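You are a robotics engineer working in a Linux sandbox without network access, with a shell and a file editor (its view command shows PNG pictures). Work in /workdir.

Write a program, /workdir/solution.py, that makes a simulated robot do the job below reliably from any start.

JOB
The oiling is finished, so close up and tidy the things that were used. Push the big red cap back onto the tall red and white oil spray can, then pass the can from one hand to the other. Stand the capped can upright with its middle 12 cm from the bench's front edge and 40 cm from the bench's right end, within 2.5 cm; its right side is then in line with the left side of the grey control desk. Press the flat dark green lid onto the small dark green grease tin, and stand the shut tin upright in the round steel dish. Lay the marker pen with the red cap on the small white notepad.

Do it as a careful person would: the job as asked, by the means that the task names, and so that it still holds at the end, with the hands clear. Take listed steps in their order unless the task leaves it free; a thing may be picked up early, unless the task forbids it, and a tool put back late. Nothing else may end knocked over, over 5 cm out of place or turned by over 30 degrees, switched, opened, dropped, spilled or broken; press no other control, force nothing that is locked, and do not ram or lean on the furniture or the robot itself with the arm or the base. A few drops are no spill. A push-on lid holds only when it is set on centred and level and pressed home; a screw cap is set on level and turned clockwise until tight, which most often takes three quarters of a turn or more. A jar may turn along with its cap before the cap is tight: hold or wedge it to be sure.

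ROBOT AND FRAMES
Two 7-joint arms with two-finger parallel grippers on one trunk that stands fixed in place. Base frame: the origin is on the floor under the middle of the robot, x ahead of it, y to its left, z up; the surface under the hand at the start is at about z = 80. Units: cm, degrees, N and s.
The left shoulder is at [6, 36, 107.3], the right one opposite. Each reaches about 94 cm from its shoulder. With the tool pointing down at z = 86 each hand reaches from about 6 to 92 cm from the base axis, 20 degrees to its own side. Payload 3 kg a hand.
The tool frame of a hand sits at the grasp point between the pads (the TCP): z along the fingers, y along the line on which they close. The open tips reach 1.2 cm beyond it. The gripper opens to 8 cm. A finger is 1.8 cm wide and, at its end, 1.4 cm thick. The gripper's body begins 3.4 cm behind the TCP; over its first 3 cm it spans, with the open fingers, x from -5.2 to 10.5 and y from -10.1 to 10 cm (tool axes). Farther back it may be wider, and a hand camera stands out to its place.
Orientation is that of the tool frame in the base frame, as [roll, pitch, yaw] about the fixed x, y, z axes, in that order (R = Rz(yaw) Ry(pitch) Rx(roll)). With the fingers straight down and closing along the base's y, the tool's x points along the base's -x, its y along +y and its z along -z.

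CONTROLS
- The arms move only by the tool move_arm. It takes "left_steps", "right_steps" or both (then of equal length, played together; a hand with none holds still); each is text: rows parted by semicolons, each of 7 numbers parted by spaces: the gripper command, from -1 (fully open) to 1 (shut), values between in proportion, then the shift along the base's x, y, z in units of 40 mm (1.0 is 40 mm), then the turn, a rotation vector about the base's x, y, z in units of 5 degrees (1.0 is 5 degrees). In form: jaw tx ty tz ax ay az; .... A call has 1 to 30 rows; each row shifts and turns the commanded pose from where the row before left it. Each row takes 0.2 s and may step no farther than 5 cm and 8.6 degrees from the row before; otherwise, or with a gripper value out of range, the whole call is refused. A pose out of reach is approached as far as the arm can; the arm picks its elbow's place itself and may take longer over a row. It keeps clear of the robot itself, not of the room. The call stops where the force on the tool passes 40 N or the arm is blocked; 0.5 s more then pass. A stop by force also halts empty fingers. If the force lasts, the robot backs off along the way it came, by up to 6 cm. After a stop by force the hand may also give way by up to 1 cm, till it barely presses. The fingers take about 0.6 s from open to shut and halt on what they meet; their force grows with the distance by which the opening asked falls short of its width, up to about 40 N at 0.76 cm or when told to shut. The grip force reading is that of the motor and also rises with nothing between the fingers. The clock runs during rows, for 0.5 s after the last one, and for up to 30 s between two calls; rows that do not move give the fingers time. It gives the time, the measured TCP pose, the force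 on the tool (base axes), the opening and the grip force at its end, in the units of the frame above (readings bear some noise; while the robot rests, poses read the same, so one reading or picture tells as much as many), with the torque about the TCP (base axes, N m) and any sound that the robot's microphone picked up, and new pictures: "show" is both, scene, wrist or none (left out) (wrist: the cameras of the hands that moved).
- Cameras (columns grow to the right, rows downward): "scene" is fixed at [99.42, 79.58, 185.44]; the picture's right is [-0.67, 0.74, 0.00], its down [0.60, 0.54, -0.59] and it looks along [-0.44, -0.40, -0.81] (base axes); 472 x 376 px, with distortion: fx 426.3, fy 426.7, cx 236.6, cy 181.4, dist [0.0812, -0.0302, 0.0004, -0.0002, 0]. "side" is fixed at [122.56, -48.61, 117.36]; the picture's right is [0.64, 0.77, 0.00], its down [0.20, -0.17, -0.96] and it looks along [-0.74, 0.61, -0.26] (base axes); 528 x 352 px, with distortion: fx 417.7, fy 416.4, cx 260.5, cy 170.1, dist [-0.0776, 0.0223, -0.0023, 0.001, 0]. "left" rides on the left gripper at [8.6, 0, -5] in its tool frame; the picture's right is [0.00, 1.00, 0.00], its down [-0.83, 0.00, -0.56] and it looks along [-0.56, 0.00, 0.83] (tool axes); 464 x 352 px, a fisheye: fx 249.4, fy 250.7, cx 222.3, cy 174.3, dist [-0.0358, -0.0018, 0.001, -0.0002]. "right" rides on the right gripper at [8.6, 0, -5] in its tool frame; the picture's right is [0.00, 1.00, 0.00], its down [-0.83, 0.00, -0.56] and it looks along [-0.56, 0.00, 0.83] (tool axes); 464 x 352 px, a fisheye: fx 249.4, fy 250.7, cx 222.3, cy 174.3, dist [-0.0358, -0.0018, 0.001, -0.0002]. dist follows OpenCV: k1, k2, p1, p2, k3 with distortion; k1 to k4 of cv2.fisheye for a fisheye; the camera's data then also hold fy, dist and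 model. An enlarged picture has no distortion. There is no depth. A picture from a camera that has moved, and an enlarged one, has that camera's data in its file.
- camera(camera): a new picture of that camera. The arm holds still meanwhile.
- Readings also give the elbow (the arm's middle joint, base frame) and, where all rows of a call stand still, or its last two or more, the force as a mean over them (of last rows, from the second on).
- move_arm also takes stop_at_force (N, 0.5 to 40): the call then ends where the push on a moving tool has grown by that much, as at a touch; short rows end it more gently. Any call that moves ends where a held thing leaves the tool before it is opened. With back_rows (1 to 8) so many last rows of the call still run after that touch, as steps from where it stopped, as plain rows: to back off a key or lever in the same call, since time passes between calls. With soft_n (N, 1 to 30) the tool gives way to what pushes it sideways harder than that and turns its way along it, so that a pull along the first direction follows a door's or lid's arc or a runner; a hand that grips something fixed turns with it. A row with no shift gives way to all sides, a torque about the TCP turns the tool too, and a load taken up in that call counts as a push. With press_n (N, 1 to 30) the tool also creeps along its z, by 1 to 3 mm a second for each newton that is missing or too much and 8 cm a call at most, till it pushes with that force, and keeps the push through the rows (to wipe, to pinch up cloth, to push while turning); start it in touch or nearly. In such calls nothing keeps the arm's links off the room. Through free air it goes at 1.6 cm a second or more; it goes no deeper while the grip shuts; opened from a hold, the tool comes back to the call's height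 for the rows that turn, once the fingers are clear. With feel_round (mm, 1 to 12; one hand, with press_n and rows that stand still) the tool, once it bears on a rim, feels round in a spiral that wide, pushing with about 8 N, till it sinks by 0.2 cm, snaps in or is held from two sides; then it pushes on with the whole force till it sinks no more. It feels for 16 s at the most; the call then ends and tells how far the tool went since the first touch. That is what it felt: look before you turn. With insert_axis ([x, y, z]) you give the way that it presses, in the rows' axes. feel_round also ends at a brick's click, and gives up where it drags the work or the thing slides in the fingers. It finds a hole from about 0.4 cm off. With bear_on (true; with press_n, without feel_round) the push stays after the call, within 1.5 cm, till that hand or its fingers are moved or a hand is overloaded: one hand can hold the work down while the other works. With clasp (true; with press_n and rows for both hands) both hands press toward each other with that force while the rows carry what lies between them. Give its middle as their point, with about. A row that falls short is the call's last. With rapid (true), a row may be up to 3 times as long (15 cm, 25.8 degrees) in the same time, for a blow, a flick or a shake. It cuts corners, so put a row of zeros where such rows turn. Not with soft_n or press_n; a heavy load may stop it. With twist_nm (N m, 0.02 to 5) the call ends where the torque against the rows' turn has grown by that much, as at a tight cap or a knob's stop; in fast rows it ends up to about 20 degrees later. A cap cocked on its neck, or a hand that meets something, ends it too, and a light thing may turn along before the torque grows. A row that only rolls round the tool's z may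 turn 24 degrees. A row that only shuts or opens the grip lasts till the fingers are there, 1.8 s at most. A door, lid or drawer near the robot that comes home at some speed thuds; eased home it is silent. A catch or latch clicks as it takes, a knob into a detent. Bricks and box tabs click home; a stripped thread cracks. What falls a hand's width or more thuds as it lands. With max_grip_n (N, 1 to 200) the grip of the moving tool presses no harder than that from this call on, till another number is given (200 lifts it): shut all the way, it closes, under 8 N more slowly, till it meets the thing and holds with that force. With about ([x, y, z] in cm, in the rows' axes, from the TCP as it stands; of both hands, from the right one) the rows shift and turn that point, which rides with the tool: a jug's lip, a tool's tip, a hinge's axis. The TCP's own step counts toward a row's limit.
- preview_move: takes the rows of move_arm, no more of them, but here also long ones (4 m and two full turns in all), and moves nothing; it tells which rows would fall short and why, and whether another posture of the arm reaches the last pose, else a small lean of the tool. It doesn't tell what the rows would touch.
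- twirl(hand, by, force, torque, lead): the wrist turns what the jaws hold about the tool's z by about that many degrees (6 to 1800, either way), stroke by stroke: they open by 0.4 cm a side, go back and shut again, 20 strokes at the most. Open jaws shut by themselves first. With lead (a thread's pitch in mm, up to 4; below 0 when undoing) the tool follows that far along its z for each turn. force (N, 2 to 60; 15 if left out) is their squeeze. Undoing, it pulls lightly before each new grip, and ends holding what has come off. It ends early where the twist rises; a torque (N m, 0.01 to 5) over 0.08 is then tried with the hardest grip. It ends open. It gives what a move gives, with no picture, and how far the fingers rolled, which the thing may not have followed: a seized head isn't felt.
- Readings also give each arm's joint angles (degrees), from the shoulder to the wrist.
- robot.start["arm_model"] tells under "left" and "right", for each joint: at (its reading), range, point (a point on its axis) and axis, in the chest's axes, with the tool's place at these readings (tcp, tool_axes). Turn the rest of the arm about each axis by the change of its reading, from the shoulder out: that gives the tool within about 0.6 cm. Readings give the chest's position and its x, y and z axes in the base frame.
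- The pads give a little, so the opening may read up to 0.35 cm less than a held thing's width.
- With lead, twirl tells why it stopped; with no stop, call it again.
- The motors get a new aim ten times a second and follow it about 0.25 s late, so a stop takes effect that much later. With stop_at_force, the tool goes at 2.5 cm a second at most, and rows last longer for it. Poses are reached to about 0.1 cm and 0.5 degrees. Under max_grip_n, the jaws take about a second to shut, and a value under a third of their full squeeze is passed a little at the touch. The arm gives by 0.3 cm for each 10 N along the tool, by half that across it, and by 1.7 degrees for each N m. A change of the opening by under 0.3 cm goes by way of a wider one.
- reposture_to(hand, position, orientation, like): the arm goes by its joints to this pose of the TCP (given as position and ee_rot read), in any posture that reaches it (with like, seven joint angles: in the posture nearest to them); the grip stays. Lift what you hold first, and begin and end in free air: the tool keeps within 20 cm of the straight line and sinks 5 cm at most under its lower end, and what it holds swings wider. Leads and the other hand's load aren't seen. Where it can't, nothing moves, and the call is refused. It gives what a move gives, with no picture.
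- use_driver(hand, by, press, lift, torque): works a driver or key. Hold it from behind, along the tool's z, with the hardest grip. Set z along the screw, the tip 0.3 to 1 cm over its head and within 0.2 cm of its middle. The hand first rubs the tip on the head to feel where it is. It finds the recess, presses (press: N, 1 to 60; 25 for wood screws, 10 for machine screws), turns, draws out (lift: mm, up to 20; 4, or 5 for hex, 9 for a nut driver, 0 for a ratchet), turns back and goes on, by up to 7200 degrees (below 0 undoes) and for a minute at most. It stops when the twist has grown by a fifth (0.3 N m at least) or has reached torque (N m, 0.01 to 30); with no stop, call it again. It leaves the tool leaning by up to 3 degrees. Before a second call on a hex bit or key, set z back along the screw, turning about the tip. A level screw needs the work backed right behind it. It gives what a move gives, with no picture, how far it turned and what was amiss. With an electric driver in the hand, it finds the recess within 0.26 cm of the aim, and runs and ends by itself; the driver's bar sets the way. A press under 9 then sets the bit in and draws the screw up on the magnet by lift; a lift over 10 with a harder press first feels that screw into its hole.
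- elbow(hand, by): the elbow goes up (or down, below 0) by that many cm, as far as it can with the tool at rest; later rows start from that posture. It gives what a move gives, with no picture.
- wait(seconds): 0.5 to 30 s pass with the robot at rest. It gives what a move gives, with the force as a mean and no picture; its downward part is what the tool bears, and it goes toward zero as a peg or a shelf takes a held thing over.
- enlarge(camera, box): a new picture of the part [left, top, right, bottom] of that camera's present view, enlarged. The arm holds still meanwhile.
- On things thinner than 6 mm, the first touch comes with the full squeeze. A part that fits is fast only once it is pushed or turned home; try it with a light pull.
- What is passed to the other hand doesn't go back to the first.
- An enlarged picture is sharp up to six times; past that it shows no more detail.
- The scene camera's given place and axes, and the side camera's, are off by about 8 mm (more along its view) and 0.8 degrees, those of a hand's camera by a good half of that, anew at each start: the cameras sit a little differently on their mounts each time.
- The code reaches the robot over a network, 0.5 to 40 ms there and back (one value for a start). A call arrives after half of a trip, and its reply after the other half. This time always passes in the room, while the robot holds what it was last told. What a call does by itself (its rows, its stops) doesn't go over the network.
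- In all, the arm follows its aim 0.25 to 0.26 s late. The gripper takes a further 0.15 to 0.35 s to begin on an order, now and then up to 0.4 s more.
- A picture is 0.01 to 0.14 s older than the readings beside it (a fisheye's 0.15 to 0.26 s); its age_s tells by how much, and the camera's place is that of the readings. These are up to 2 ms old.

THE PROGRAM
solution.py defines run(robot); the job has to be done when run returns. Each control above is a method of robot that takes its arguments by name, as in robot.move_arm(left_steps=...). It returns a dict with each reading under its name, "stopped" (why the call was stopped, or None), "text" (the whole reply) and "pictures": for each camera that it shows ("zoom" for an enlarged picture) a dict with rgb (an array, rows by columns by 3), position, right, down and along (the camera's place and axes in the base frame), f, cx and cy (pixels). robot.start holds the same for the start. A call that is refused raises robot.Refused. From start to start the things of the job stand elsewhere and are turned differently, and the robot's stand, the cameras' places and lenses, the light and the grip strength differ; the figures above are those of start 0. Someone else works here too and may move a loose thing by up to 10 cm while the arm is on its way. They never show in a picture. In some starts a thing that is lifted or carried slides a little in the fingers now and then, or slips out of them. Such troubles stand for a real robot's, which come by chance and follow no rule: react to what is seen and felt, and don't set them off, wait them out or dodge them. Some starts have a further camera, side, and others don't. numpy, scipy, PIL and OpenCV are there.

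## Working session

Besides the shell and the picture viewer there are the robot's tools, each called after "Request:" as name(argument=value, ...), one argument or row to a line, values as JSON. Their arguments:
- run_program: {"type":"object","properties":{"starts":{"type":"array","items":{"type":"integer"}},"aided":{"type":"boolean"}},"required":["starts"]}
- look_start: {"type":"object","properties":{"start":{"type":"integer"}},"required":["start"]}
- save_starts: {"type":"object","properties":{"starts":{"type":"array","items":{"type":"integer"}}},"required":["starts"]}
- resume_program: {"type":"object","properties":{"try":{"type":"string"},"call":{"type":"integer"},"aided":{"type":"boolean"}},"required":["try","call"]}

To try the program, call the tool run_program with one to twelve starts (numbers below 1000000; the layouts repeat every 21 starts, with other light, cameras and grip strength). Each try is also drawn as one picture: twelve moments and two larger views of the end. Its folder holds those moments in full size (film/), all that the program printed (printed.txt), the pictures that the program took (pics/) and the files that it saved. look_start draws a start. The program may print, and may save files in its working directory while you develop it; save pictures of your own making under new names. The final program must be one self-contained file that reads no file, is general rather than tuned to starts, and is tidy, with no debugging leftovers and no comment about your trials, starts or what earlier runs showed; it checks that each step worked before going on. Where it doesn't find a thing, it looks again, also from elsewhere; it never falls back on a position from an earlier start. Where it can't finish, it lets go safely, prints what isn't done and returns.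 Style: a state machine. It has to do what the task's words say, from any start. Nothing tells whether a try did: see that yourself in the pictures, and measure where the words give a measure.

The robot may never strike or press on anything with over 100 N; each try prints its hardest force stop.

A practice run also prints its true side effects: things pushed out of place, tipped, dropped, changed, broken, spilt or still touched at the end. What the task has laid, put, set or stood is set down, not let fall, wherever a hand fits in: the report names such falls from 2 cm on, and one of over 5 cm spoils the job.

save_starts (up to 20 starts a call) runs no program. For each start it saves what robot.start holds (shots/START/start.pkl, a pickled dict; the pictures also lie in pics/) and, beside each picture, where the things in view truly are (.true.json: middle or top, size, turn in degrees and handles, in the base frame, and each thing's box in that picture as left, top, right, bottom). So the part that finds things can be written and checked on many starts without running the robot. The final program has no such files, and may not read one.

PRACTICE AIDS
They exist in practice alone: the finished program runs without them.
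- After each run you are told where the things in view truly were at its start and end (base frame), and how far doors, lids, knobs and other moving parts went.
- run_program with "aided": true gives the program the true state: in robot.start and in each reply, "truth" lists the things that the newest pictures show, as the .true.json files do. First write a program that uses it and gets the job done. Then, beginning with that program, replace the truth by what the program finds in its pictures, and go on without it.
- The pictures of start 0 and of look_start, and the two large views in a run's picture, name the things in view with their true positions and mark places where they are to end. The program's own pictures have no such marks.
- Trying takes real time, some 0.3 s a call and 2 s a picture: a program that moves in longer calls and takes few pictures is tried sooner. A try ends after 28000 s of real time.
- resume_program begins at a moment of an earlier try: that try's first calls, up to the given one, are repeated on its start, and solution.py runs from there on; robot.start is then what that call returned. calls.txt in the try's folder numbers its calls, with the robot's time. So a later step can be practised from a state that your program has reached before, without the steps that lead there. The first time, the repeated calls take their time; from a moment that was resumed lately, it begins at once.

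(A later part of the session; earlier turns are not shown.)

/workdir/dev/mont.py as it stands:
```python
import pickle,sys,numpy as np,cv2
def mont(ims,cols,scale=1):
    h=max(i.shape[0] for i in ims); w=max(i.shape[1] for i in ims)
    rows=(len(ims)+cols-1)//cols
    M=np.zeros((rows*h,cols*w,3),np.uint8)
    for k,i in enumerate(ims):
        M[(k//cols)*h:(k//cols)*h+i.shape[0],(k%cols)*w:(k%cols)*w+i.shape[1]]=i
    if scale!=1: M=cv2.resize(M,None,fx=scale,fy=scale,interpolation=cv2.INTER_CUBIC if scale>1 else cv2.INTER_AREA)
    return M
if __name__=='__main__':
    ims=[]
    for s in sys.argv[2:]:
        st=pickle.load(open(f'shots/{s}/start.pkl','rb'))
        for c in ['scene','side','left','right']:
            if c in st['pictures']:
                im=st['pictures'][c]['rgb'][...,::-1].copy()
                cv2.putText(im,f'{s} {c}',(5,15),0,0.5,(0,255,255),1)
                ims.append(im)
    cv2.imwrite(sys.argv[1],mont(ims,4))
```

```bash
cd /workdir && cat src/f_find.py
```

```text
# ----------------------------------------------------- finding the things

@dataclass(frozen=True)
class Looks:
    """How a round thing looks; places are measured along its axis, from its foot."""
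    rings: tuple                # place, radius, the way that end faces (0: seen from all sides)
    sides: tuple = ()           # from, to, radius
    side_colours: tuple = ()    # place, colour
    face_colours: tuple = ()    # place, radius, the way it faces, colour


CAN_SIDE = ((0.7, "red band"), (7.0, "pale"), (11.0, "pale"))
LOOKS = {
    "can": Looks(((0.0, 3.1, -1), (12.88, 3.17, 1), (14.45, 1.22, 1)), ((0.3, 13.0, 3.17),), CAN_SIDE,
                 ((13.8, 2.5, 1, "pale"),)),
    "capped can": Looks(((0.0, 3.1, -1), (17.4, 3.1, 1)), ((0.3, 17.0, 3.2),),
                        CAN_SIDE + ((14.0, "red"), (16.5, "red")), ((17.6, 2.6, 1, "red"),)),
    "cap": Looks(((0.0, 3.18, -1), (4.45, 3.1, 1)), ((0.2, 4.0, 3.16),), ((0.8, "red"), (3.5, "red")),
                 ((4.55, 1.0, 1, "red"), (4.55, 2.6, 1, "bright red"), (0.0, 2.6, -1, "deep red"))),
    "tin": Looks(((0.0, 2.24, -1), (5.0, 2.19, 1)), ((0.2, 5.0, 2.19),), ((0.8, "dark"), (4.2, "dark")),
                 ((5.0, 0.6, 1, "cream"), (4.8, 1.3, 1, "cream"), (0.0, 1.6, -1, "green"))),
    "shut tin": Looks(((0.0, 2.24, -1), (5.25, 2.29, 1)), ((0.2, 4.3, 2.19),), ((0.8, "dark"), (4.0, "dark")),
                      ((5.25, 1.9, 1, "green"), (0.0, 1.6, -1, "green"))),
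    "lid": Looks(((0.0, 2.32, -1), (0.85, 2.31, 1)), (), (),
                 ((0.9, 1.9, 1, "green"), (0.6, 1.3, -1, "light"), (0.0, 2.25, -1, "dark band"))),
    "pen": Looks(((0.0, 0.8, -1), (13.5, 0.8, 1)), ((0.0, 8.5, 0.8), (8.7, 13.3, 0.9)),
                 ((0.4, "red"), (2.0, "white"), (7.0, "white"), (9.5, "red"), (11.0, "red"), (12.5, "red"))),
    "dish": Looks(((3.6, 7.4, 0), (2.1, 6.05, 0))),
}


def round_frame(thing, spots, eye):
    """Foot, axis, and two ways across the axis (toward the eye and aside), for spots [x, y, yaw]."""
    foot = np.column_stack([spots[:, :2], np.full(len(spots), thing.floor)])
    axis = np.tile(UP, (len(spots), 1))
    if thing.upturned:
        foot, axis = foot + thing.size.length * UP, -axis
    if thing.lying:
        turn = np.radians(spots[:, 2])
        axis = np.column_stack([np.cos(turn), np.sin(turn), 0 * turn])
        foot = foot + thing.size.radius * UP - thing.size.length / 2 * axis
    height = ((eye - foot) * axis).sum(1, keepdims=True)
    toward = eye - foot - height * axis
    reach = np.linalg.norm(toward, axis=1, keepdims=True) + 1e-9
    return (foot[:, None], axis[:, None], (toward / reach)[:, None], np.cross(axis, toward / reach)[:, None],
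            height, reach)


def pad_points(thing, spots, u, v):
    turn = np.radians(spots[:, 2:3])
    c, s = np.cos(turn), np.sin(turn)
    u, v = u * thing.size.length / 2, v * thing.size.radius
    return np.dstack([spots[:, :1] + c * u - s * v, spots[:, 1:2] + s * u + c * v,
                      0 * c * u + thing.floor + PAD_THICKNESS])


def outline(thing, spots, eye):
    """Points on the edges that the eye would see of the thing at each spot, with tangents and weights."""
    if thing.kind == "pad":
        long, short = np.linspace(-0.9, 0.9, 12), np.linspace(-0.85, 0.85, 8)
        u, v = np.r_[long, long, np.repeat([-1, 1], 8)], np.r_[np.repeat([-1, 1], 12), short, short]
        points = pad_points(thing, spots, u, v)
        tangents = pad_points(thing, spots, u + (abs(v) == 1) / 6, v + (abs(u) == 1) / 4) - points
        return points, tangents, np.ones(points.shape[:2])
    foot, axis, toward, aside, height, reach = round_frame(thing, spots, eye)
    looks, parts = LOOKS[thing.kind], []
    turn = np.linspace(0, 2 * np.pi, 28, endpoint=False)[:, None]
    out, round_ = np.cos(turn) * toward + np.sin(turn) * aside, np.cos(turn) * aside - np.sin(turn) * toward
    for place, radius, facing in looks.rings:
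        face_seen, side_seen = facing * (height - place) > 0, np.cos(turn.T) * reach > radius
        weight = np.where(face_seen & side_seen, 0.3, face_seen | side_seen | (facing == 0))
        parts.append((foot + place * axis + radius * out, radius * turn[1] * round_, weight))
    for start, end, radius in looks.sides:
        cos = np.minimum(radius / reach, 1)[..., None]
        places = np.linspace(start, end, 15)[1::2, None]
        for way in (-1, 1):
            points = foot + places * axis + radius * (cos * toward + way * np.sqrt(1 - cos ** 2) * aside)
            parts.append((points, 0 * points + axis * (end - start) / 7, np.tile(reach > 1.2 * radius, 7)))
    return tuple(np.hstack(part) for part in zip(*parts))


def patches(thing, spots, eye):
    """Points on the thing at each spot, by colour, each weighted by how squarely the eye sees it."""
    if thing.kind == "pad":
        u, v = np.mgrid[-0.9:0.91:0.3, -0.85:0.86:0.425].reshape(2, -1)
        return [("white", pad_points(thing, spots, u, v), np.ones((len(spots), len(u))))]
    foot, axis, toward, aside, _, _ = round_frame(thing, spots, eye)
    looks, found = LOOKS[thing.kind], []

    def outward(turns):
        return np.cos(turns)[:, None] * toward + np.sin(turns)[:, None] * aside

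    for place, colour in looks.side_colours:
        normals = outward(np.radians([-40, -20, 0, 20, 40]))
        found.append((colour, foot + place * axis + 0.95 * thing.size.radius * normals, normals))
    for place, radius, facing, colour in looks.face_colours:
        colour = "red" if thing.lying and "red" in colour else colour       # only light from above tells the shades
        found.append((colour, foot + place * axis + radius * outward(np.arange(8) * np.pi / 4), facing * axis))
    return [(colour, points, (unit(eye - points) * normals).sum(-1).clip(0)) for colour, points, normals in found]


def colour_match(view, thing, spots):
    """For each spot, how well the worst and the average of the thing's colours agree with the picture."""
    sums, weights = {}, {}
    for colour, points, weight in patches(thing, spots, view.eye):
        if weight.any():
            pixels = view.project(points)
            weight = weight * view.shows(pixels)
            sums[colour] = sums.get(colour, 0) + (sample(view.colours[colour], pixels) * weight).sum(1)
            weights[colour] = weights.get(colour, 0) + weight.sum(1)
    if not sums:
        return np.ones(len(spots))
    shares = np.array([(sums[colour] + 0.3) / (weights[colour] + 0.5) for colour in sums])
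    return np.sqrt(shares.min(0) * shares.mean(0))


def edge_match(view, thing, spots, sigma):
    """For each spot: the share of the outline that lies on edges, their contrast, and the share in view."""
    points, tangents, weight = outline(thing, spots, view.eye)
    pixels, normals, length = view.trace(points, tangents)
    whole = (weight * length).sum(1) + 1e-6
    weight = weight * length * view.shows(pixels)
    seen = weight.sum(1) + 1e-6
    across, along = view.edge(pixels, normals, sigma)
    support = ((across - along) / (across + along + 1.2e-4) * weight).sum(1) / seen
    return support, (np.maximum(across - along, 0) ** 0.3 * weight).sum(1) / seen, seen / whole


def search_spots(view, thing, bench):
    """Spots all over the part of the work area that the view shows."""
    step = 0.8 if thing.lying else np.clip(7 * (view.eye[2] - thing.floor - thing.height) / view.f, 0.4, 0.8)
    xy = bench.to_base(*np.mgrid[-2:WORK_DEPTH + 1:step, 0:WORK_LENGTH:step]).reshape(-1, 2)
    pixels = view.project(np.column_stack([xy, np.full(len(xy), thing.floor + thing.height / 2)]))
    xy = xy[((pixels > -20) & (pixels < np.add(view.open.shape[::-1], 20))).all(1) & view.overlooks(xy)]
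    yaws = np.arange(0, 180 if thing.kind == "pad" else 360, 12.0) if thing.lying else [0.0]
    return np.column_stack([np.repeat(xy, len(yaws), 0), np.tile(yaws, len(xy))])


def refine(view, thing):
    """Fits the outline to the picture, starting from where the thing is; returns it and a certainty."""
    free = 3 if thing.lying else 2
    spot = [thing.x, thing.y, thing.yaw][:free]
    for sigma, step, rounds in ((2.5, 0.3, 2), (0.8, 0.1, 3)):
        spot, _ = climb(lambda spots: edge_match(view, thing, spots, sigma)[1], spot,
                        np.array([step, step, 12 * step])[:free], rounds)
    support, _, seen = edge_match(view, thing, spot[None], 0.8)
    certainty = max(support[0], 0) * colour_match(view, thing, spot[None])[0] * ramp(seen[0], 0.1, 0.8)
    return thing.at(spot, yaw=float(spot[2]) if thing.lying else 0.0), float(certainty)


def is_gone(view, thing):
    """Whether the view shows the thing's place, but no such thing there."""
    _, _, seen = edge_match(view, thing, np.array([[thing.x, thing.y, thing.yaw]]), 0.8)
    return view.overlooks(thing.xy) and seen[0] > 0.7 and refine(view, thing)[1] < 0.2


def sightings(view, thing, bench):
    """The best few fits of such a thing in the view, each with its certainty."""
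    spots = search_spots(view, thing, bench)
    if not len(spots):
        return []
    colour = colour_match(view, thing, spots)
    keep = np.argsort(-colour)[:1500 if thing.lying else 5000]
    keep = keep[colour[keep] > 0.3]
    if not len(keep):
        return []
    spots = spots[keep]
    support, _, seen = edge_match(view, thing, spots, 2.5)
    score, found = colour[keep] * (support + 0.3) * ramp(seen, 0.2, 0.6), []
    least = max(0.6 * score.max(), 0.15)
    while len(found) < 3 and score.max() > least:
        spot = spots[score.argmax()]
        found.append(refine(view, thing.at(spot, yaw=spot[2])))
        score[np.linalg.norm(spots[:, :2] - spot[:2], axis=1) < 2] = 0
    return found


def on_floor(view, thing, floor):
    """The thing fitted anew, along the same line of sight but resting at another height."""
    drop = view.eye[2] - thing.height / 2
    xy = view.eye[:2] + (thing.xy - view.eye[:2]) * (drop - floor) / (drop - thing.floor)
    return refine(view, thing.at(xy, floor=floor))[0]


def has_label(views, thing):
    """Whether there is print on the thing's top, as on the lid but not under the tin; None if no view faces it."""
    u, v = np.mgrid[-0.9:0.91:0.1, -0.9:0.91:0.1].reshape(2, -1, 1)
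    answer, best = None, 0.45
    for view in views:
        foot, axis, toward, aside, _, _ = round_frame(thing, np.array([[thing.x, thing.y, thing.yaw]]), view.eye)
        top = foot + thing.size.length * axis
        pixels = view.project(top + u * toward + v * aside)
        facing = (unit(view.eye - top) * axis).sum() * view.shows(pixels).min()
        if facing > best:
            grey = view.shade.mean(2)
            detail = sample(grey - blurred(grey, 0.4 * view.f / np.linalg.norm(view.eye - top)), pixels)
            answer, best = bool(np.percentile(detail, 95) - np.median(detail) > 0.11), facing
    return answer


def right_way_round(views, thing):
    """The lid or shut tin, turned round if its label is not at the end that was taken for its top."""
    other = replace(thing, yaw=thing.yaw + 180) if thing.lying else replace(thing, upturned=True)
    return other if has_label(views, other) or has_label(views, thing) is False else thing


def find_lid_offset(view, lid, tin):
    """The shift that brings the held lid right over the tin, or None if the picture does not tell.

    The tin's brown inside shows as a crescent between its rim and the lid's lower edge.
    """
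    brown = blurred(view.shade[..., 0] - view.shade[..., 1], 1.5)
    toward = math.degrees(math.atan2(view.eye[1] - lid.y, view.eye[0] - lid.x))
    outward = np.array([heading(toward + turn) for turn in range(-60, 61, 3)])

    def fit(thing, height, radius, sign):
        def score(spots):
            centres = np.column_stack([spots, np.full(len(spots), height)])
            return sign * view.step(centres[:, None] + radius * outward, np.cross(UP, outward), brown)[0].mean(1)

        spots = thing.xy + np.mgrid[-0.6:0.61:0.04, -0.6:0.61:0.04].reshape(2, -1).T
        return climb(score, spots[score(spots).argmax()], 0.02, 3)

    edge, edge_contrast = fit(lid, lid.floor, 2.33, -1)
    rim, rim_contrast = fit(tin, tin.floor + tin.height, 2.2, 1)
    return rim - edge if edge_contrast > 0.018 and rim_contrast > 0.025 else None


def find_bench(view):
    """The bench's front right corner, as the two edges where its top ends against darker things."""
    run = np.arange(1.0, 27.0, 1.4)
    grey = blurred(view.shade.mean(2), 1.5)

    def score(corners):
        turn = np.radians(corners[:, 2:])
        inward = np.dstack([np.cos(turn), np.sin(turn), 0 * turn])
        leftward = np.cross(UP, inward)
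        corner = np.pad(corners[:, None, :2], ((0, 0), (0, 0), (0, 1)), constant_values=BENCH)
        rises = [np.tanh(view.step(corner + run[:, None] * way, sign * way, grey)[0] / 0.1).mean(1)
                 for way, sign in ((leftward, -1), (inward, 1))]
        return np.minimum(*rises) + 0.3 * np.maximum(*rises)

    corners = np.mgrid[34:66:0.5, -64:-24:0.5, -6:7:2.0].reshape(3, -1).T
    corner, quality = climb(score, corners[score(corners).argmax()], [0.2, 0.2, 0.6])
    return Bench(*corner) if quality > 0.7 else None
```

```bash
cd /workdir && cat src/g_place.py
```

```text
# ------------------------------------------------- looking and handling

NAMES = ("dish", "pad", "cap", "can", "tin", "pen", "lid")      # one that is found may cover those after it
BASE_OF = {"cap": "can", "lid": "tin", "tin": "dish", "pen": "pad"}
SEAT_OF = {"cap": 13.05, "lid": 4.35, "tin": DISH_FLOOR, "pen": PAD_THICKNESS}      # over the base's foot
PERCH_OF = {"cap": 13.05, "lid": 4.85}          # the same, for one that has fallen onto its base
PERCH_CERTAINTY = {"cap": 0.3, "lid": 0.55}     # a cap can hang aslant on the nozzle, and then fits less well
NOWHERE = (math.inf, math.inf)
LOOK_ROUNDS = (((14, 14), (14, 38), (18, 58), (18, 82)),        # depth and length on the bench
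               ((10, 26), (22, 48), (10, 70), (16, 98)),
               ((22, 6), (22, 28), (8, 48), (24, 68), (24, 90)))


class Workplace:
    """The two arms and what is known of the bench, with the ways to look at things and to handle them."""

    def __init__(self, robot):
        self.robot = robot
        self.left, self.right = self.arms = Arm(robot, "left"), Arm(robot, "right")
        self.bench = None
        self.loose = list(NAMES)
        self.things = {}
        self.set_at = dict.fromkeys(NAMES, NOWHERE)
        self.missed_at = dict.fromkeys(NAMES, NOWHERE)

    def held(self):
        return [arm.load.name for arm in self.arms if arm.load]

    def solids(self, *without):
        things = [thing.solid() for name, thing in self.things.items() if name not in (*without, *self.held())]
        return things + self.bench.equipment()

    def floor_under(self, thing):
        dish, pad = self.things.get("dish"), self.things.get("pad")
        if thing.kind in ("dish", "pad") or thing.perched:
            return thing.floor
        if dish and thing.gap(dish.xy) < 0.75 * dish.size.radius:
            return BENCH + DISH_FLOOR
        if pad and pad.solid().distance(np.array([thing.x, thing.y, BENCH])) < 0:
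            return BENCH + PAD_THICKNESS
        return BENCH

    def is_out_of_sight(self, name):
        """Whether the thing is in a hand, or under its cap or lid that has fallen onto it."""
        covered = [BASE_OF[top] for top, thing in self.things.items() if thing.perched and top not in self.held()]
        return name in self.held() + covered

    # ---- looking

    def picture(self, arm, box):
        arm.rest(1)
        return View(self.robot.enlarge(camera=arm.side, box=box)["pictures"]["zoom"], arm)

    def look(self, arm):
        view = self.picture(arm, WIDE_BOX)
        view.hide_fingers()
        if arm.load:
            view.hide(arm.load.carried(arm.pose).hull(0.25))
        view.read_colours(self.bench, self.things.values())
        return view

    def measure_bench(self):
        """Finds the bench's corner, and where the hands' cameras really sit."""
        for x, y, z in ((59, -38, 114), (54, -46, 118), (62, -30, 122)):
            self.right.move(np.array([x, y, z, 0.0, 20.0]))
            view = self.picture(self.right, WIDE_BOX)
            self.bench = find_bench(view)
            if self.bench:
                break
        else:
            raise Setback("the bench's corner is not to be seen")
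        for arm, lengths in ((self.right, (20, 8, 32)), (self.left, (94, 104, 84))):
            best = 0.0
            for length in lengths:
                self.travel(arm, np.r_[self.bench.to_base(4, length), BENCH + 22, 0, 40])
                shift, contrast = find_camera_shift(self.picture(arm, FINGER_BOX))
                if contrast > best:
                    arm.camera_shift, best = shift, contrast
                if contrast > 0.25:
                    break
        self.bench = find_bench(view) or self.bench

    def look_round(self):
        """Finds all things anew, from above."""
        missing = self.loose
        for spots in LOOK_ROUNDS:
            views = []
            for depth, length in spots:
                point = np.r_[self.bench.to_base(depth, length), BENCH]
                arm = self.left if point[1] > 2 else self.right
                pose = plan_look(arm, point, self.solids())
                if pose is not None:
                    arm.opening = 8.0
                    self.travel(arm, pose)
                    views.append(self.look(arm))
            self.note_perched(views)
            missing = self.recognise(views, missing, self.find_fallen)
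            if not missing:
                return
        raise Setback("not to be seen: " + ", ".join(missing))

    def look_again(self, arm, name):
        """Finds the thing anew from where the hand is; tells about how far it has moved.

        If it is not found, a look from above has to tell first whether it is still there.
        """
        before = self.things[name]
        if self.recognise([self.look(arm)], [name], self.find) and before.gap(self.missed_at[name]) > 1.0:
            self.missed_at[name] = before.xy
            raise Setback(f"the {name} is not seen where it was")
        thing = self.things[name]
        return thing.gap(before.xy) + abs(math.radians(thing.turn_from(before))) * thing.size.length / 4

    def recognise(self, views, sought, find):
        """Takes from the views the places of the things sought, and of others that have plainly moved.

        Returns the names of those sought in vain.
        """
        missing = []
        for name in self.loose:
            if self.is_out_of_sight(name):
                continue
            known = self.things.get(name)
            if name in sought or (known and any(is_gone(view, known) for view in views)):
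                unplaced = Thing(name, 0.0, 0.0, lying=name in ("pen", "pad"))
                thing, certainty = find(views, known) if known else self.find(views, unplaced)
                if certainty > (0.2 if known and thing.is_like(known) else 0.33 if name == "can" else 0.45):
                    self.things[name] = thing.pointing_as(known) if known else thing
                elif name in sought:
                    missing.append(name)
            if name in self.things and name not in ("dish", "pad", *missing):
                for view in views:
                    view.hide(self.things[name].hull(0.1))
        return missing

    def find(self, views, expected):
        """The thing as the view that shows it best has it, and how certain that is."""
        fits = [(*refine(view, expected), view) for view in views]
        if not expected.perched:
            fits += [(*fit, view) for view in views for fit in sightings(view, expected, self.bench)]
        thing, certainty, view = max(fits, key=lambda fit: fit[1], default=(expected, 0.0, None))
        floor = self.floor_under(thing)
        return on_floor(view, thing, floor) if view and floor != thing.floor else thing, certainty

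    def find_fallen(self, views, expected):
        """The same, but it may have fallen off its base, or fallen over."""
        kind, upright = expected.kind, replace(expected, lying=False, upturned=False, floor=BENCH)
        best = self.find(views, upright if expected.toppled else expected)
        if expected.perched and best[1] < PERCH_CERTAINTY[kind]:
            best = self.find(views, upright)
        if best[1] < 0.8 and not best[0].perched and kind not in ("dish", "pad", "pen"):
            forms = ([replace(upright, lying=True)] * (kind != "lid")
                     + [replace(upright, upturned=True)] * (kind in ("cap", "lid", "tin")))
            toppled = max((self.find(views, form) for form in forms), key=lambda fit: fit[1])
            if toppled[1] > max(best[1] + 0.1, 0.62):
                best = toppled
        if kind in ("shut tin", "lid") and not best[0].upturned:
            return right_way_round(views, best[0]), best[1]
        return best

    def note_perched(self, views):
        """Notes a cap or lid that has fallen onto its base, which can then not be told by its own looks."""
        for name, height in PERCH_OF.items():
            base = self.things.get(BASE_OF[name])
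            if base and name in self.loose and not base.toppled:
                perched = Thing(name, base.x, base.y, floor=base.floor + height)
                fits = [fit for view in views for fit in sightings(view, perched, self.bench)
                        if fit[0].gap(base.xy) < base.size.radius]
                perched, certainty = max(fits, key=lambda fit: fit[1], default=(perched, 0.0))
                if certainty > PERCH_CERTAINTY[name] and (name == "cap" or has_label(views, perched)):
                    self.things[name] = perched

    # ---- handling

    def travel(self, arm, goal):
        other = self.left if arm is self.right else self.right
        if not other.load:
            self.park(other)
        *way, last = plan_route(arm, goal, self.solids(), self.bench)
        if last[2] < min(way[-1][2] - 1, BENCH + 20):
            arm.move(*way)
            arm.descend(last)
        else:
            arm.move(*way, last)

    def park(self, arm):
        if np.linalg.norm(arm.position - arm.home[:3]) > 3:
            arm.opening = 8.0
            arm.move(*plan_route(arm, arm.home, self.solids(), self.bench))
            arm.lift_elbow()

    def pick(self, name, plan):
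        """Goes down to the thing, looking at it on the way, and grips it; returns the arm that holds it."""
        for _ in range(5):
            transfer, planned = plan(), self.things[name]
            if transfer.rating < LEAST_RATING:
                raise Setback(f"no hand gets at the {name}")
            arm, over = transfer.arm, max(planned.height - planned.grip, 0.0) + 2.2
            hold = Load(name, planned, transfer.pick, 0.0)

            def grip():
                thing = self.things[name]
                return hold.pose_for(thing, hold.pose[3] + thing.turn_from(planned))

            arm.opening = transfer.opening
            self.travel(arm, raised(grip(), over + 3.5))
            if self.look_again(arm, name) < 1.2:
                arm.descend(raised(grip(), over))
                if self.look_again(arm, name) < 0.5:
                    break
        else:
            raise Setback(f"the {name} does not keep still")
        pose = grip()
        arm.settle(raised(pose, over), 0.15)
        if arm.feel(-over * UP, 5.0, pace=0.35):
            if arm.position[2] > pose[2] + min(0.8, planned.height / 2):
                arm.missed_aims.append(pose)
                raise Setback(f"the hand met something on its way to the {name}")
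            pose = at_height(pose, arm.position[2] + 0.2)
        arm.settle(pose, 0.15)
        self.close(arm, name, self.things[name])
        return arm

    def close(self, arm, name, thing):
        arm.set_opening(0.0)
        if abs(arm.width - 2 * thing.size.radius) > 0.5:
            raise Setback(f"the fingers missed the {name}")
        arm.load = Load(name, thing, arm.pose, arm.width)
        arm.snapped = False
        self.set_at[name] = NOWHERE

    def let_go(self, arm, opening):
        arm.load = None
        arm.set_opening(opening)

    def lower(self, arm, floor):
        """Lowers what the arm holds till it rests, at about that height, and lets go of it."""
        load = arm.load
        if not arm.feel((floor - 1.0 - load.carried(arm.pose).floor) * UP, 3.0, pace=0.25):
            raise Setback(f"the {load.name} met nothing to rest on")
        thing = load.carried(arm.pose)
        if thing.floor > floor + load.play + 0.5:
            raise Setback(f"the {load.name} met something on its way down")
        self.let_go(arm, opening_for(thing, 1.2 if thing.size.radius < 3 else 2.2))
        self.things[load.name] = replace(thing, floor=floor)
        self.set_at[load.name] = thing.xy

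    def rise(self, arm, name):
        """Takes the open hand up and off the thing, and looks whether it stays as it was left."""
        thing = self.things[name]
        arm.move(at_height(arm.pose, thing.floor + thing.height + 5.5), pace=2.0)
        self.look_again(arm, name)

    def set_down(self, arm, floor):
        name = arm.load.name
        self.lower(arm, floor)
        self.rise(arm, name)

    def put(self, arm, target):
        """Carries what the arm holds to a free place and sets it down there."""
        place = plan_place(arm, target, self.solids())
        self.travel(arm, at_height(place, arm.load.height_over(target.floor + CARRY_HEIGHT)))
        self.set_down(arm, target.floor)
```

```bash
cd /workdir && cat src/h_job.py; cat dev/hook.py; cat dev/inject2.py
```

```text
# ------------------------------------------------------------------ the job

LEEWAY = {"can": 1.5, "tin": 2.5, "pen": 2.5}


class Job(Workplace):
    """A state machine: each state is a method that returns the next one."""

    def __init__(self, robot):
        super().__init__(robot)
        self.passed = False
        self.patience = 14
        self.handy_at = {}

    def run(self):
        after_trouble = {self.draw_back: self.put_back, self.put_back: self.release, self.release: self.resume}
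        state = self.survey
        while state:
            try:
                state = state()
            except (Setback, self.robot.Refused) as trouble:
                print(f"{state.__name__}: {trouble}")
                self.patience -= 4 if state == self.survey else 1
                state = after_trouble.get(state, self.draw_back)

    # ---- what is to be done

    def target(self, name):
        """The thing as it is to end."""
        if name == "can":
            return Thing("capped can", *self.bench.to_base(*CAN_PLACE))
        base = self.things[BASE_OF[name]]
        return self.things[name].at(base.xy, yaw=base.yaw, floor=base.floor + SEAT_OF[name])

    def is_placed(self, name):
        """Whether the thing is in its place, and still where a hand has set it down."""
        thing = self.things.get(name)
        return (thing is not None and not thing.toppled and thing.gap(self.set_at[name]) < 1.2
                and thing.gap(self.target(name).xy) < LEEWAY[name])

    def steps_left(self):
        steps = (("cap" not in self.loose, self.cap_can, "push the cap onto the can"),
                 (self.passed, self.pass_can, "pass the can to the other hand"),
                 (self.passed and self.is_placed("can"), self.stand_can, "stand the can in its place"),
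                 ("lid" not in self.loose, self.shut_tin, "press the lid onto the tin"),
                 ("lid" not in self.loose and self.is_placed("tin"), self.stow_tin, "stand the tin in the dish"),
                 (self.is_placed("pen"), self.lay_pen, "lay the pen on the notepad"))
        return [(state, words) for done, state, words in steps if not done]

    def toppled(self):
        return [name for name, thing in self.things.items() if thing.toppled]

    def hands_for(self, name):
        """What has been passed on does not go back to the first hand."""
        return [self.right] if name == "can" and self.passed else self.arms

    def plan(self, name, thing=None, solids=None):
        """The transfer that takes the thing to its target."""
        solids = solids or self.solids
        arms = [self.left] if name == "cap" else self.hands_for(name)
        steepest = {"cap": 8, "lid": 16, "tin": 16}.get(name, 26)
        return plan_transfer(arms, thing or self.things[name], self.target(name), solids(name),
                             solids(name, BASE_OF.get(name)), steepest)

    def hemmed_in(self):
        """A thing still to be handled that has too little room where it is, with its rating; else None."""
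        for name in self.toppled() or ("cap", "tin", "lid", "pen"):
            if name not in self.loose or (name in LEEWAY and "lid" not in self.loose and self.is_placed(name)):
                continue
            thing = self.things[name]
            if thing.perched:           # it may sit tilted; on the bench it lies level
                return name, LEAST_RATING
            if thing.gap(self.handy_at.get(name, NOWHERE)) > 1.5:
                rating = self.prospect(name, thing)
                if rating < FAIR_RATING:
                    return name, rating
                self.handy_at[name] = thing.xy
        return None

    # ---- states

    def survey(self):
        if not self.bench:
            self.measure_bench()
        self.look_round()
        self.handy_at = {}
        return self.decide

    def decide(self):
        steps = self.steps_left()
        if not steps:
            return self.review
        if self.hemmed_in():
            return self.make_room
        return self.turn_over if self.toppled() else steps[0][0]

    def turn_over(self):
        """Turns a thing that has toppled toward upright."""
        name = self.toppled()[0]
        spots = self.free_spots(name, replace(self.things[name], lying=False))[:80:2]
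        arm = self.pick(name, lambda: plan_turn(self.hands_for(name), self.things[name], spots, self.solids(name)))
        thing = arm.load.thing
        _, before, after = plan_turned_place(arm, thing, arm.pose[4], spots, self.solids())
        self.travel(arm, before)
        arm.move(raised(after, TURN_HEIGHT))
        if name == "lid":
            arm.descend(after)
            self.let_go(arm, opening_for(thing))
        else:
            turned = thing.at(after, yaw=after[3] + 180, lying=thing.upturned, upturned=False, floor=BENCH + 0.8)
            arm.load = replace(arm.load, thing=turned, pose=after)
            self.lower(arm, BENCH)
        self.withdraw(arm)
        self.patience -= 1
        return self.resume

    def make_room(self):
        """Moves aside a thing that the can, standing in its place, or something else would hem in."""
        name, rating = self.hemmed_in()

        def plan(spot):
            return plan_transfer(self.hands_for(name), self.things[name], spot, self.solids(name), None, 26)

        best, least = None, rating + 0.3
        on_the_spot = plan(self.things[name]).rating
        for spot in self.free_spots(name, self.things[name]):
            rating = self.prospect(name, spot)
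            if rating > least and plan(spot).rating > max(LEAST_RATING, on_the_spot - 0.5):
                best, least = spot, rating
                if rating > GOOD_RATING + 0.3:
                    break
        if best:
            self.put(self.pick(name, lambda: plan(best)), best)
        elif self.things[name].perched:
            raise Setback(f"there is no room to lay down the {name}")
        self.handy_at[name] = self.things[name].xy
        return self.decide

    def cap_can(self):
        arm = self.pick("cap", lambda: self.plan("cap"))
        place = self.bring(arm, "cap")
        arm.move(raised(place, arm.load.play + 2.0))
        arm.creep(raised(place, -0.3), 0.35, 3.0)
        if not self.press_on(arm, (10, 20, 30), place[2]):
            raise Setback("the cap did not snap onto the can")
        self.join("cap", arm, "capped can")
        return self.decide

    def pass_can(self):
        left, right = self.arms
        target = self.target("can")
        self.pick("can", lambda: plan_transfer([left], self.things["can"], target, self.solids("can"), None, 0))
        _, grip = plan_side_grip(right, target.xy, self.solids())
        lift, back = left.load.play + CARRY_HEIGHT, np.r_[heading(grip[3]), 0, 0]
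        self.travel(left, raised(left.load.pose_for(target, grip[3]), lift))
        right.opening = 8.0
        self.travel(right, raised(grip + 14 * back, lift + 4))
        right.move(raised(grip + 6 * back, lift))
        left.rest(4)
        if left.force[2] > -1.5:
            raise Setback("the can does not hang from its cap")
        if right.feel(-6 * back[:3], 5.0):
            raise Setback("the right hand met something on its way to the can")
        self.close(right, "can", left.load.carried(left.pose))
        self.let_go(left, 8.0)
        self.passed = True
        left.move(raised(left.pose, 5.0))
        self.park(left)
        return self.stand_can

    def stand_can(self):
        arm = self.right
        if arm.load:
            self.lower(arm, BENCH)
            self.withdraw(arm)
            self.look_again(arm, "can")
            self.park(arm)
        else:
            self.put(self.pick("can", lambda: self.plan("can")), self.target("can"))
        return self.decide

    def shut_tin(self):
        arm = self.pick("lid", lambda: self.plan("lid"))
        self.bring(arm, "lid")
        if not any(self.seat_lid(arm) for _ in range(3)):
            raise Setback("the lid did not snap onto the tin")
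        self.join("lid", arm, "shut tin")
        return self.decide

    def stow_tin(self):
        return self.put_away("tin")

    def lay_pen(self):
        return self.put_away("pen")

    def review(self):
        """Looks whether all is as it should be."""
        self.look_round()
        if not self.steps_left():
            return self.finish
        self.patience -= 3
        return self.decide if self.patience > 0 else self.give_up

    def finish(self):
        for arm in self.arms:
            self.park(arm)
        print("The job is done.")
        return None

    def draw_back(self):
        """After a setback, first the empty hands go clear."""
        for arm in self.arms:
            arm.halt()
            if not arm.load and arm.position[2] < BENCH + 21:
                arm.set_opening(min(8.0, max(arm.opening, arm.width + 1.2)))
                self.withdraw(arm)
        return self.put_back

    def put_back(self):
        for arm in self.arms:
            if arm.load and arm.pose[4] < 45:
                arm.move(raised(arm.pose, arm.load.play + 1.5))
                self.put(arm, self.things[arm.load.name])
        return self.release

    def release(self):
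        """What could not be put back is lowered till it rests, right where it is."""
        for arm in self.arms:
            if arm.load:
                arm.halt()
                thing = arm.load.carried(arm.pose)
                arm.feel((BENCH - 0.5 - thing.floor) * UP, 3.0, pace=0.25)
                self.things[arm.load.name] = replace(thing, floor=BENCH)
                self.let_go(arm, opening_for(thing))
                self.withdraw(arm)
        return self.resume

    def resume(self):
        return self.survey if self.patience > 0 else self.give_up

    def give_up(self):
        print("Not done: " + "; ".join(words for _, words in self.steps_left()))
        return None

    # ---- parts of states

    def prospect(self, name, thing):
        """How well the thing could be handled there, once the can stands in its place."""
        if thing.toppled:
            return min(max(turning_grips(arm, way, self.solids(name))[1].max() for arm in self.hands_for(name))
                       for way in (thing, replace(thing, yaw=thing.yaw + 180)))
        if name == "cap":
            return self.plan(name, thing).rating
        can = self.target("can")

        def solids(*without):
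            return self.solids("can", "cap", *without) + [can.solid()]

        rating = self.plan(name, thing, solids).rating
        if not self.passed:
            rating = min(rating, plan_side_grip(self.right, can.xy, [thing.solid()])[0],
                         can.solid().distance(thing.footprint()).min() - 1.0)
        if thing.kind == "tin":
            lid = Thing("lid", thing.x, thing.y, floor=thing.floor + SEAT_OF["lid"])
            rating = min(rating, plan_transfer(self.arms, lid, lid, solids("tin", "lid")).rating)
        return rating

    def free_spots(self, name, thing):
        """The thing at places where it is well apart from all else, the handiest first."""
        can = self.target("can")
        solids = [replace(solid, hollow=False) for solid in self.solids(name)] + [can.solid()]
        spots = [thing.at(self.bench.to_base(depth, length), yaw=self.bench.yaw + yaw, floor=BENCH)
                 for depth in np.arange(5.0, 25.0, 3.0) for length in np.arange(8.0, 98.0, 3.0)
                 for yaw in ((0, 90) if thing.lying else (0,))]
        spots = [spot for spot in spots if self.bench.to_bench(spot.footprint())[0].min() > 2.5
                 and min(solid.distance(spot.footprint()).min() for solid in solids) > 3.0]
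        if name != "can" and not self.passed:
            paths = bent_paths(self.things["can"].xy, can.xy, BENDS)
            ways = [paths[path_risks(paths, can, self.solids("can", "cap", "lid", name), self.bench).argmin()]]
            if name != "cap" and "cap" in self.things:
                ways.append(np.linspace(self.things["cap"].xy, self.things["can"].xy, 9))
            spots = [spot for spot in spots if min(map(spot.gap, np.vstack(ways))) > spot.size.radius + 5.0]

        def risk(start, goal, solids):
            return path_risks(bent_paths(start.xy, goal.xy, BENDS[::7]), thing, solids, self.bench).min()

        later = self.solids(name, BASE_OF.get(name), "can", "cap")
        if name != "can":
            later.append(replace(can.solid(), border=7.0))
        return sorted(spots, key=lambda spot: 8 * risk(thing, spot, self.solids(name))
                      + 3 * risk(spot, self.target(name), later) + 4 * max(0.0, 18 - spot.gap(can.xy)))

    def bring(self, arm, name):
        """Carries the thing to just over its base; returns the pose that puts it there."""
        for _ in range(4):
            base = self.things[BASE_OF[name]]
            place = plan_place(arm, self.target(name), self.solids(BASE_OF[name]))
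            self.travel(arm, at_height(place, arm.load.height_over(base.floor + base.height + 1.2)))
            if self.look_again(arm, BASE_OF[name]) < 1.0:
                return arm.load.pose_for(self.target(name), place[3])
        raise Setback(f"the {BASE_OF[name]} does not keep still")

    def put_away(self, name):
        arm = self.pick(name, lambda: self.plan(name))
        arm.move(at_height(self.bring(arm, name), arm.pose[2]))
        self.set_down(arm, self.target(name).floor)
        return self.decide

    def press_on(self, arm, forces, home):
        """Presses ever harder, for the hand to sink to home; tells whether it snapped on, else it draws back."""
        touch = arm.pose
        for force in forces:
            arm.rest(8, press_n=force, insert_axis=[0, 0, -1])
            tilting = home + 0.35 < arm.position[2] < touch[2] - 0.15
            if arm.snapped or tilting:
                break
        if not arm.snapped:
            arm.move(raised(touch, 2.2))
            if arm.snapped:                     # at the last moment, so that its base has come along
                arm.feel(-3.5 * UP, 3.0, pace=0.25)
        return arm.snapped

    def seat_lid(self, arm):
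        """Centres the lid over the tin by sight and presses it on; tells whether it snapped home."""
        tin = self.things["tin"]
        rim = tin.floor + tin.height
        place = arm.load.pose_for(replace(tin, floor=rim), arm.pose[3])
        arm.move(raised(place, 1.0))
        offset = find_lid_offset(self.picture(arm, CLOSE_BOX), arm.load.carried(arm.pose), tin)
        if offset is not None:
            place[:2] = arm.position[:2] + offset
        arm.creep(raised(place, -0.9), 0.16, 2.5)
        touch = arm.pose
        has_slid = touch[2] > place[2] + 0.2    # which misleads the eye
        if self.press_on(arm, () if has_slid else (6, 12, 18, 26), place[2] - 0.65):
            return True
        arm.load = replace(arm.load, thing=replace(arm.load.carried(touch), floor=rim), pose=touch)
        self.look_again(arm, "tin")
        return False

    def join(self, name, arm, kind):
        """Lets go of the cap or lid that has become part of its base."""
        base = BASE_OF[name]
        self.things[base] = self.things[base].at(arm.load.carried(arm.pose).xy, kind=kind)
        self.loose.remove(name)
        del self.things[name]
        self.let_go(arm, opening_for(self.things[base], 1.6))
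        self.rise(arm, base)

    def withdraw(self, arm):
        back, up = retreat(arm.pose)
        arm.move(back, pace=1.5)
        if arm.pose[4] > 45:
            arm.move(up)


def run(robot):
    Job(robot).run()


# ======================= development only =======================
import pickle,sys,traceback,time
TN={'penetrating oil can':'can','lid':'cap','grease tin':'tin','grease tin lid':'lid','marker pen':'pen','pad of test records':'pad','steel parts dish':'dish','front of the bench':'bench'}
LOG=[]; TRUTH={}; CALLS=[]
def where():
    f=sys._getframe(2); names=[]
    while f and len(names)<6:
        if f.f_code.co_name not in('play','run','rest','picture','look','<lambda>','<genexpr>','put_away','<module>'): names.append(f.f_code.co_name)
        if f.f_code.co_name=='run': break
        f=f.f_back
    return '/'.join(names[::-1])
class Spy:
    def __init__(s,r): s.r=r; s.start=r.start; s.Refused=r.Refused; s.last=r.start; s.n=0; s.note(r.start); s.job=None
    def note(s,rep):
        s.seen={TN[t['name']]:t for t in rep.get('truth') or [] if t['name'] in TN}; TRUTH.update(s.seen)
    def move_arm(s,**k):
        rep=s.r.move_arm(**k); s.last=rep; s.n+=1
        h='left' if 'left_steps' in k else 'right'
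        opt={a:b for a,b in k.items() if 'steps' not in a and a!='insert_axis'}
        CALLS.append('%d t%.1f %s %s n%d %s -> %s %s w%.2f F%s T%s j%s %s %s'%(s.n,rep['t'],where(),h[0],k[h+'_steps'].count(';')+1,opt or '',rep[h+'_position'],rep[h+'_ee_rot'],rep[h+'_gripper_width'],rep.get(h+'_mean force',rep[h+'_wrist_force']),rep[h+'_wrist_torque'],np.round(rep[h+'_joint angles']).astype(int).tolist(),str(rep['stopped'] or '').replace('the force on the tool changed by as much as was asked','touch').split('; the commanded')[0],{a:b for a,b in rep.items() if a not in s.start and 'mean' not in a and a not in('truth','stops so far') and 'joints allow' not in a and 'stopped in' not in a} or ''))
        return rep
    def elbow(s,**k):
        h=k['hand']; b=s.last; s.n+=1
        try: rep=s.last=s.r.elbow(**k)
        except s.Refused as e: CALLS.append('%d elbow REFUSED %s'%(s.n,e)); raise
        CALLS.append('%d t%.1f elbow %s %s -> %s %s %s j%s %s %s'%(s.n,rep['t'],h[0],b[h+'_elbow'],rep[h+'_elbow'],rep[h+'_position'],rep[h+'_ee_rot'],np.round(rep[h+'_joint angles']).astype(int).tolist(),rep['stopped'],{a:b for a,b in rep.items() if a not in s.start and a not in('truth','stops so far')} or ''))
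        return rep
    def enlarge(s,**k):
        rep=s.r.enlarge(**k); s.note(rep); s.n+=1
        p=dict(rep['pictures']['zoom']); p['rgb']=cv2.imencode('.png',p['rgb'])[1]
        arm=getattr(s.job,k['camera']); held=arm.load and arm.load.carried(arm.pose)
        LOG.append(dict(n=s.n,tag=where(),cam=k['camera'],box=k['box'],pic=p,truth=s.seen,shift=arm.camera_shift,held=held and held.__dict__,things={n:t.__dict__ for n,t in s.job.things.items()},bench=s.job.bench and s.job.bench.__dict__,last={a:b for a,b in s.last.items() if a not in('pictures','truth','text')}))
        CALLS.append('%d pic %s %s'%(s.n,k['camera'],where()))
        if held and arm.load.name in s.seen:
            t=s.seen[arm.load.name]; d=np.array([*(np.array(t['centre'][:2])-held.xy),t['foot_top_z'][0]-held.floor])
            CALLS[-1]+=' held err %s tilt %s'%(d.round(2),t['tilt'])
            if 'lid'==arm.load.name and 'tin' in s.seen: CALLS[-1]+=' true off %s'%(np.array(s.seen['tin']['centre'])-t['centre'])[:2].round(2)
        return rep
def dump():
    pickle.dump(LOG,open('log.pkl','wb')); open('trace.txt','w').write('\n'.join(CALLS))
_flo=find_lid_offset
def find_lid_offset(*a):
    r=_flo(*a); CALLS.append(CALLS[-1].split()[0]+'   offset %s'%(None if r is None else r.round(2))); return r
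_pr=plan_route
def plan_route(arm,goal,*a):
    t=time.process_time(); r=_pr(arm,goal,*a)
    if arm.load: CALLS.append(CALLS[-1].split()[0]+'   route %s %.1fs '%(arm.load.name,time.process_time()-t)+' '.join('(%.0f %.0f h%.1f)'%(p[0],p[1],arm.load.carried(p).floor-80) for p in [arm.pose,*r]))
    return r
class DevJob(Job):
    def recognise(s,views,sought,find):
        missing=super().recognise(views,sought,find); out=[]
        for n in s.things:
            if n in TRUTH and not any(a.load and a.load.name==n for a in s.arms):
                t=TRUTH[n]; d=s.things[n].xy-t['centre'][:2]
                if n in sought or np.hypot(*d)>1: out.append('%s %s%s'%(n,d.round(2),(' tilt %s'%t['tilt'] if t['tilt']>8 else '')+(' LYING %.0f'%s.things[n].yaw if s.things[n].toppled and s.things[n].lying else '')+' UPTURNED'*s.things[n].upturned+' PERCHED'*s.things[n].perched))
                if np.hypot(*d)>1 and n in s.robot.seen: print('   off',s.robot.n,n,d.round(1),t['centre'],t['tilt'])
        CALLS.append('%d   seen %s missing %s'%(s.robot.n,', '.join(out),missing))
        return missing
    def draw_back(s):
        print('   at call',s.robot.n); return super().draw_back()
def run(robot):
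    try:
        spy=Spy(robot); j=spy.job=DevJob(spy); j.run()
        if j.bench and 'bench' in TRUTH: CALLS.append('999 bench err %s'%np.round([j.bench.x-TRUTH['bench']['top'][0]+14.2,j.bench.y-TRUTH['bench']['top'][1]+80,j.bench.yaw],2))
    finally: dump()

# ======================= fault injection over the base (development only) =======================
import random
INJECT=dict(tin=1)
OFF=dict(cap=(0.3,1.3),lid=(0.0,0.6))
_bring=DevJob.bring
def _inj_bring(s,arm,name):
    if not hasattr(s,'due'): s.rnd=random.Random(time.time_ns()); s.due=dict(INJECT)
    if name=='tin' and s.due.get(name):
        s.due[name]-=1
        spots=s.free_spots(name,s.things[name])[:60:2]
        th=arm.load.thing; _,before,after=plan_turned_place(arm,th,arm.pose[4],spots,s.solids())
        s.travel(arm,before); after[4]=s.rnd.choice([85,110,118]); arm.move(at_height(after,BENCH+8.5))
        s.let_go(arm,7.0); print('   inject tin',after.round(0),'call',s.robot.n); s.patience+=2; s.things[name]=th.at(after); raise Setback('injected drop')
    place=_bring(s,arm,name)
    if s.due.get(name):
        s.due[name]-=1; r=s.rnd.uniform(*OFF[name]); off=r*heading(s.rnd.uniform(0,360))
        p=arm.pose.copy(); p[:2]=place[:2]+off[:2]; arm.move(p); s.let_go(arm,min(8,arm.width+1.0))
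        print('   inject',name,'off %.1f'%r,'call',s.robot.n); s.patience+=1; raise Setback('injected drop')
    return place
DevJob.bring=_inj_bring
_lr=DevJob.look_round
def _look_round(s):
    try: _lr(s)
    finally:
        if s.robot.n>40: print('      ',s.robot.n,'; '.join('%s %s t%s -> %s'%(n,TRUTH[n]['centre'],TRUTH[n]['tilt'],n in s.things and 'P'*s.things[n].perched+'U'*s.things[n].upturned+'L'*s.things[n].lying) for n in ('cap','lid','tin') if n in TRUTH and n in s.loose and (TRUTH[n]['tilt']>3 or (n!='tin' and TRUTH[n]['centre'][2]>83))))
DevJob.look_round=_look_round
```

```bash
cd /workdir && cp -r src dev/old/src9 && cat dev/tr.sh dev/crop.py dev/lg.py | head -80; ls runs/043_start12 | head; cat runs/043_start12/printed.txt; dev/tr.sh 043_start12 150 260 200 'seen\|pic'
```

```text
#!/bin/bash
# tr.sh run from to [width] [grep]
awk -v a=$2 -v b=$3 '$1>=a && $1<=b' /workdir/runs/$1/trace.txt | grep -E "${5:-.}" | sed -E 's/ j\[[^]]*\]//; s/ T\[[^]]*\]//; s/stopped in row ([0-9]+) \((left|right) hand\):/@\1/; s/.stop_at_force./saf/' | cut -c1-${4:-220}
import sys,pickle,cv2,numpy as np
out=[]
for spec in sys.argv[2:]:
    run,name,a,b=spec.split(':'); L=pickle.load(open(f'/workdir/runs/{run}/log.pkl','rb')); k=0
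    for e in L:
        if int(a)<=e['n']<=int(b) and name in e['truth'] and k<int(sys.argv[1]):
            p=e['pic']; im=cv2.imdecode(p['rgb'],1); c=np.array(e['truth'][name]['centre'])-p['position']
            A=np.column_stack([p['right'],p['down'],p['along']]); s=c@A; u=s[:2]/s[2]*p['f']+[p['cx'],p['cy']]; r=8/s[2]*p['f']
            M=np.array([[r/110,0,u[0]-r],[0,r/110,u[1]-r]]); o=cv2.warpAffine(im,M,(220,220),flags=cv2.WARP_INVERSE_MAP|cv2.INTER_CUBIC)
            o=np.ascontiguousarray(o[...,::-1]); cv2.putText(o,'%s %d t%s'%(run[4:],e['n'],e['truth'][name]['tilt']),(3,14),0,0.5,(0,255,255),1); out.append(o); k+=1
while len(out)%6: out.append(out[0]*0)
cv2.imwrite('/workdir/dev/a.png',np.vstack([np.hstack(out[i:i+6]) for i in range(0,len(out),6)]))
import pickle,cv2,sys,numpy as np
sys.path.insert(0,'/workdir/dev')
from mont import mont
def pics(run,pred):
    L=pickle.load(open(f'runs/{run}/log.pkl','rb'))
    return [(e,list(e['rep']['pictures'].values())[0]) for e in L if pred(e)]
calls.txt
film
film.png
log.pkl
pics
printed.txt
solution.py
trace.txt
      make_room 30 ('lid', np.float64(-0.0621791584158401))
   inject cap [ 69.  40.  83. 110.  80.] call 70
cap_can: injected drop
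   at call 70
       92 cap [69.0, 40.9, 83.3] t90 -> L
       126 cap [69.1, 41.1, 82.3] t180 -> U
       159 cap [69.1, 39.9, 83.2] t90 -> L
   off 195 can [-13.1  15.8] [75.7, 25.4, 88.1] 0
       195 
      make_room 195 ('cap', np.float64(-8.670253497129961))
cap_can: no hand gets at the cap
   at call 195
   off 215 can [-12.6  15.9] [75.7, 25.4, 88.1] 0
       215 
      make_room 215 ('cap', np.float64(-8.923263392086106))
cap_can: no hand gets at the cap
   at call 215
   off 233 can [-13.3  15.5] [75.7, 25.4, 88.1] 0
       233 
      make_room 233 ('cap', np.float64(-8.704262087201192))
cap_can: no hand gets at the cap
   at call 233
       251 
   inject tin [69. 16. 82. 90. 64.] call 399
stow_tin: injected drop
   at call 399
       422 tin [67.9, 17.4, 82.3] t89 -> L
      make_room 422 ('tin', np.float64(-1.7989552325697657))
       473 
       533 
The job is done.
```

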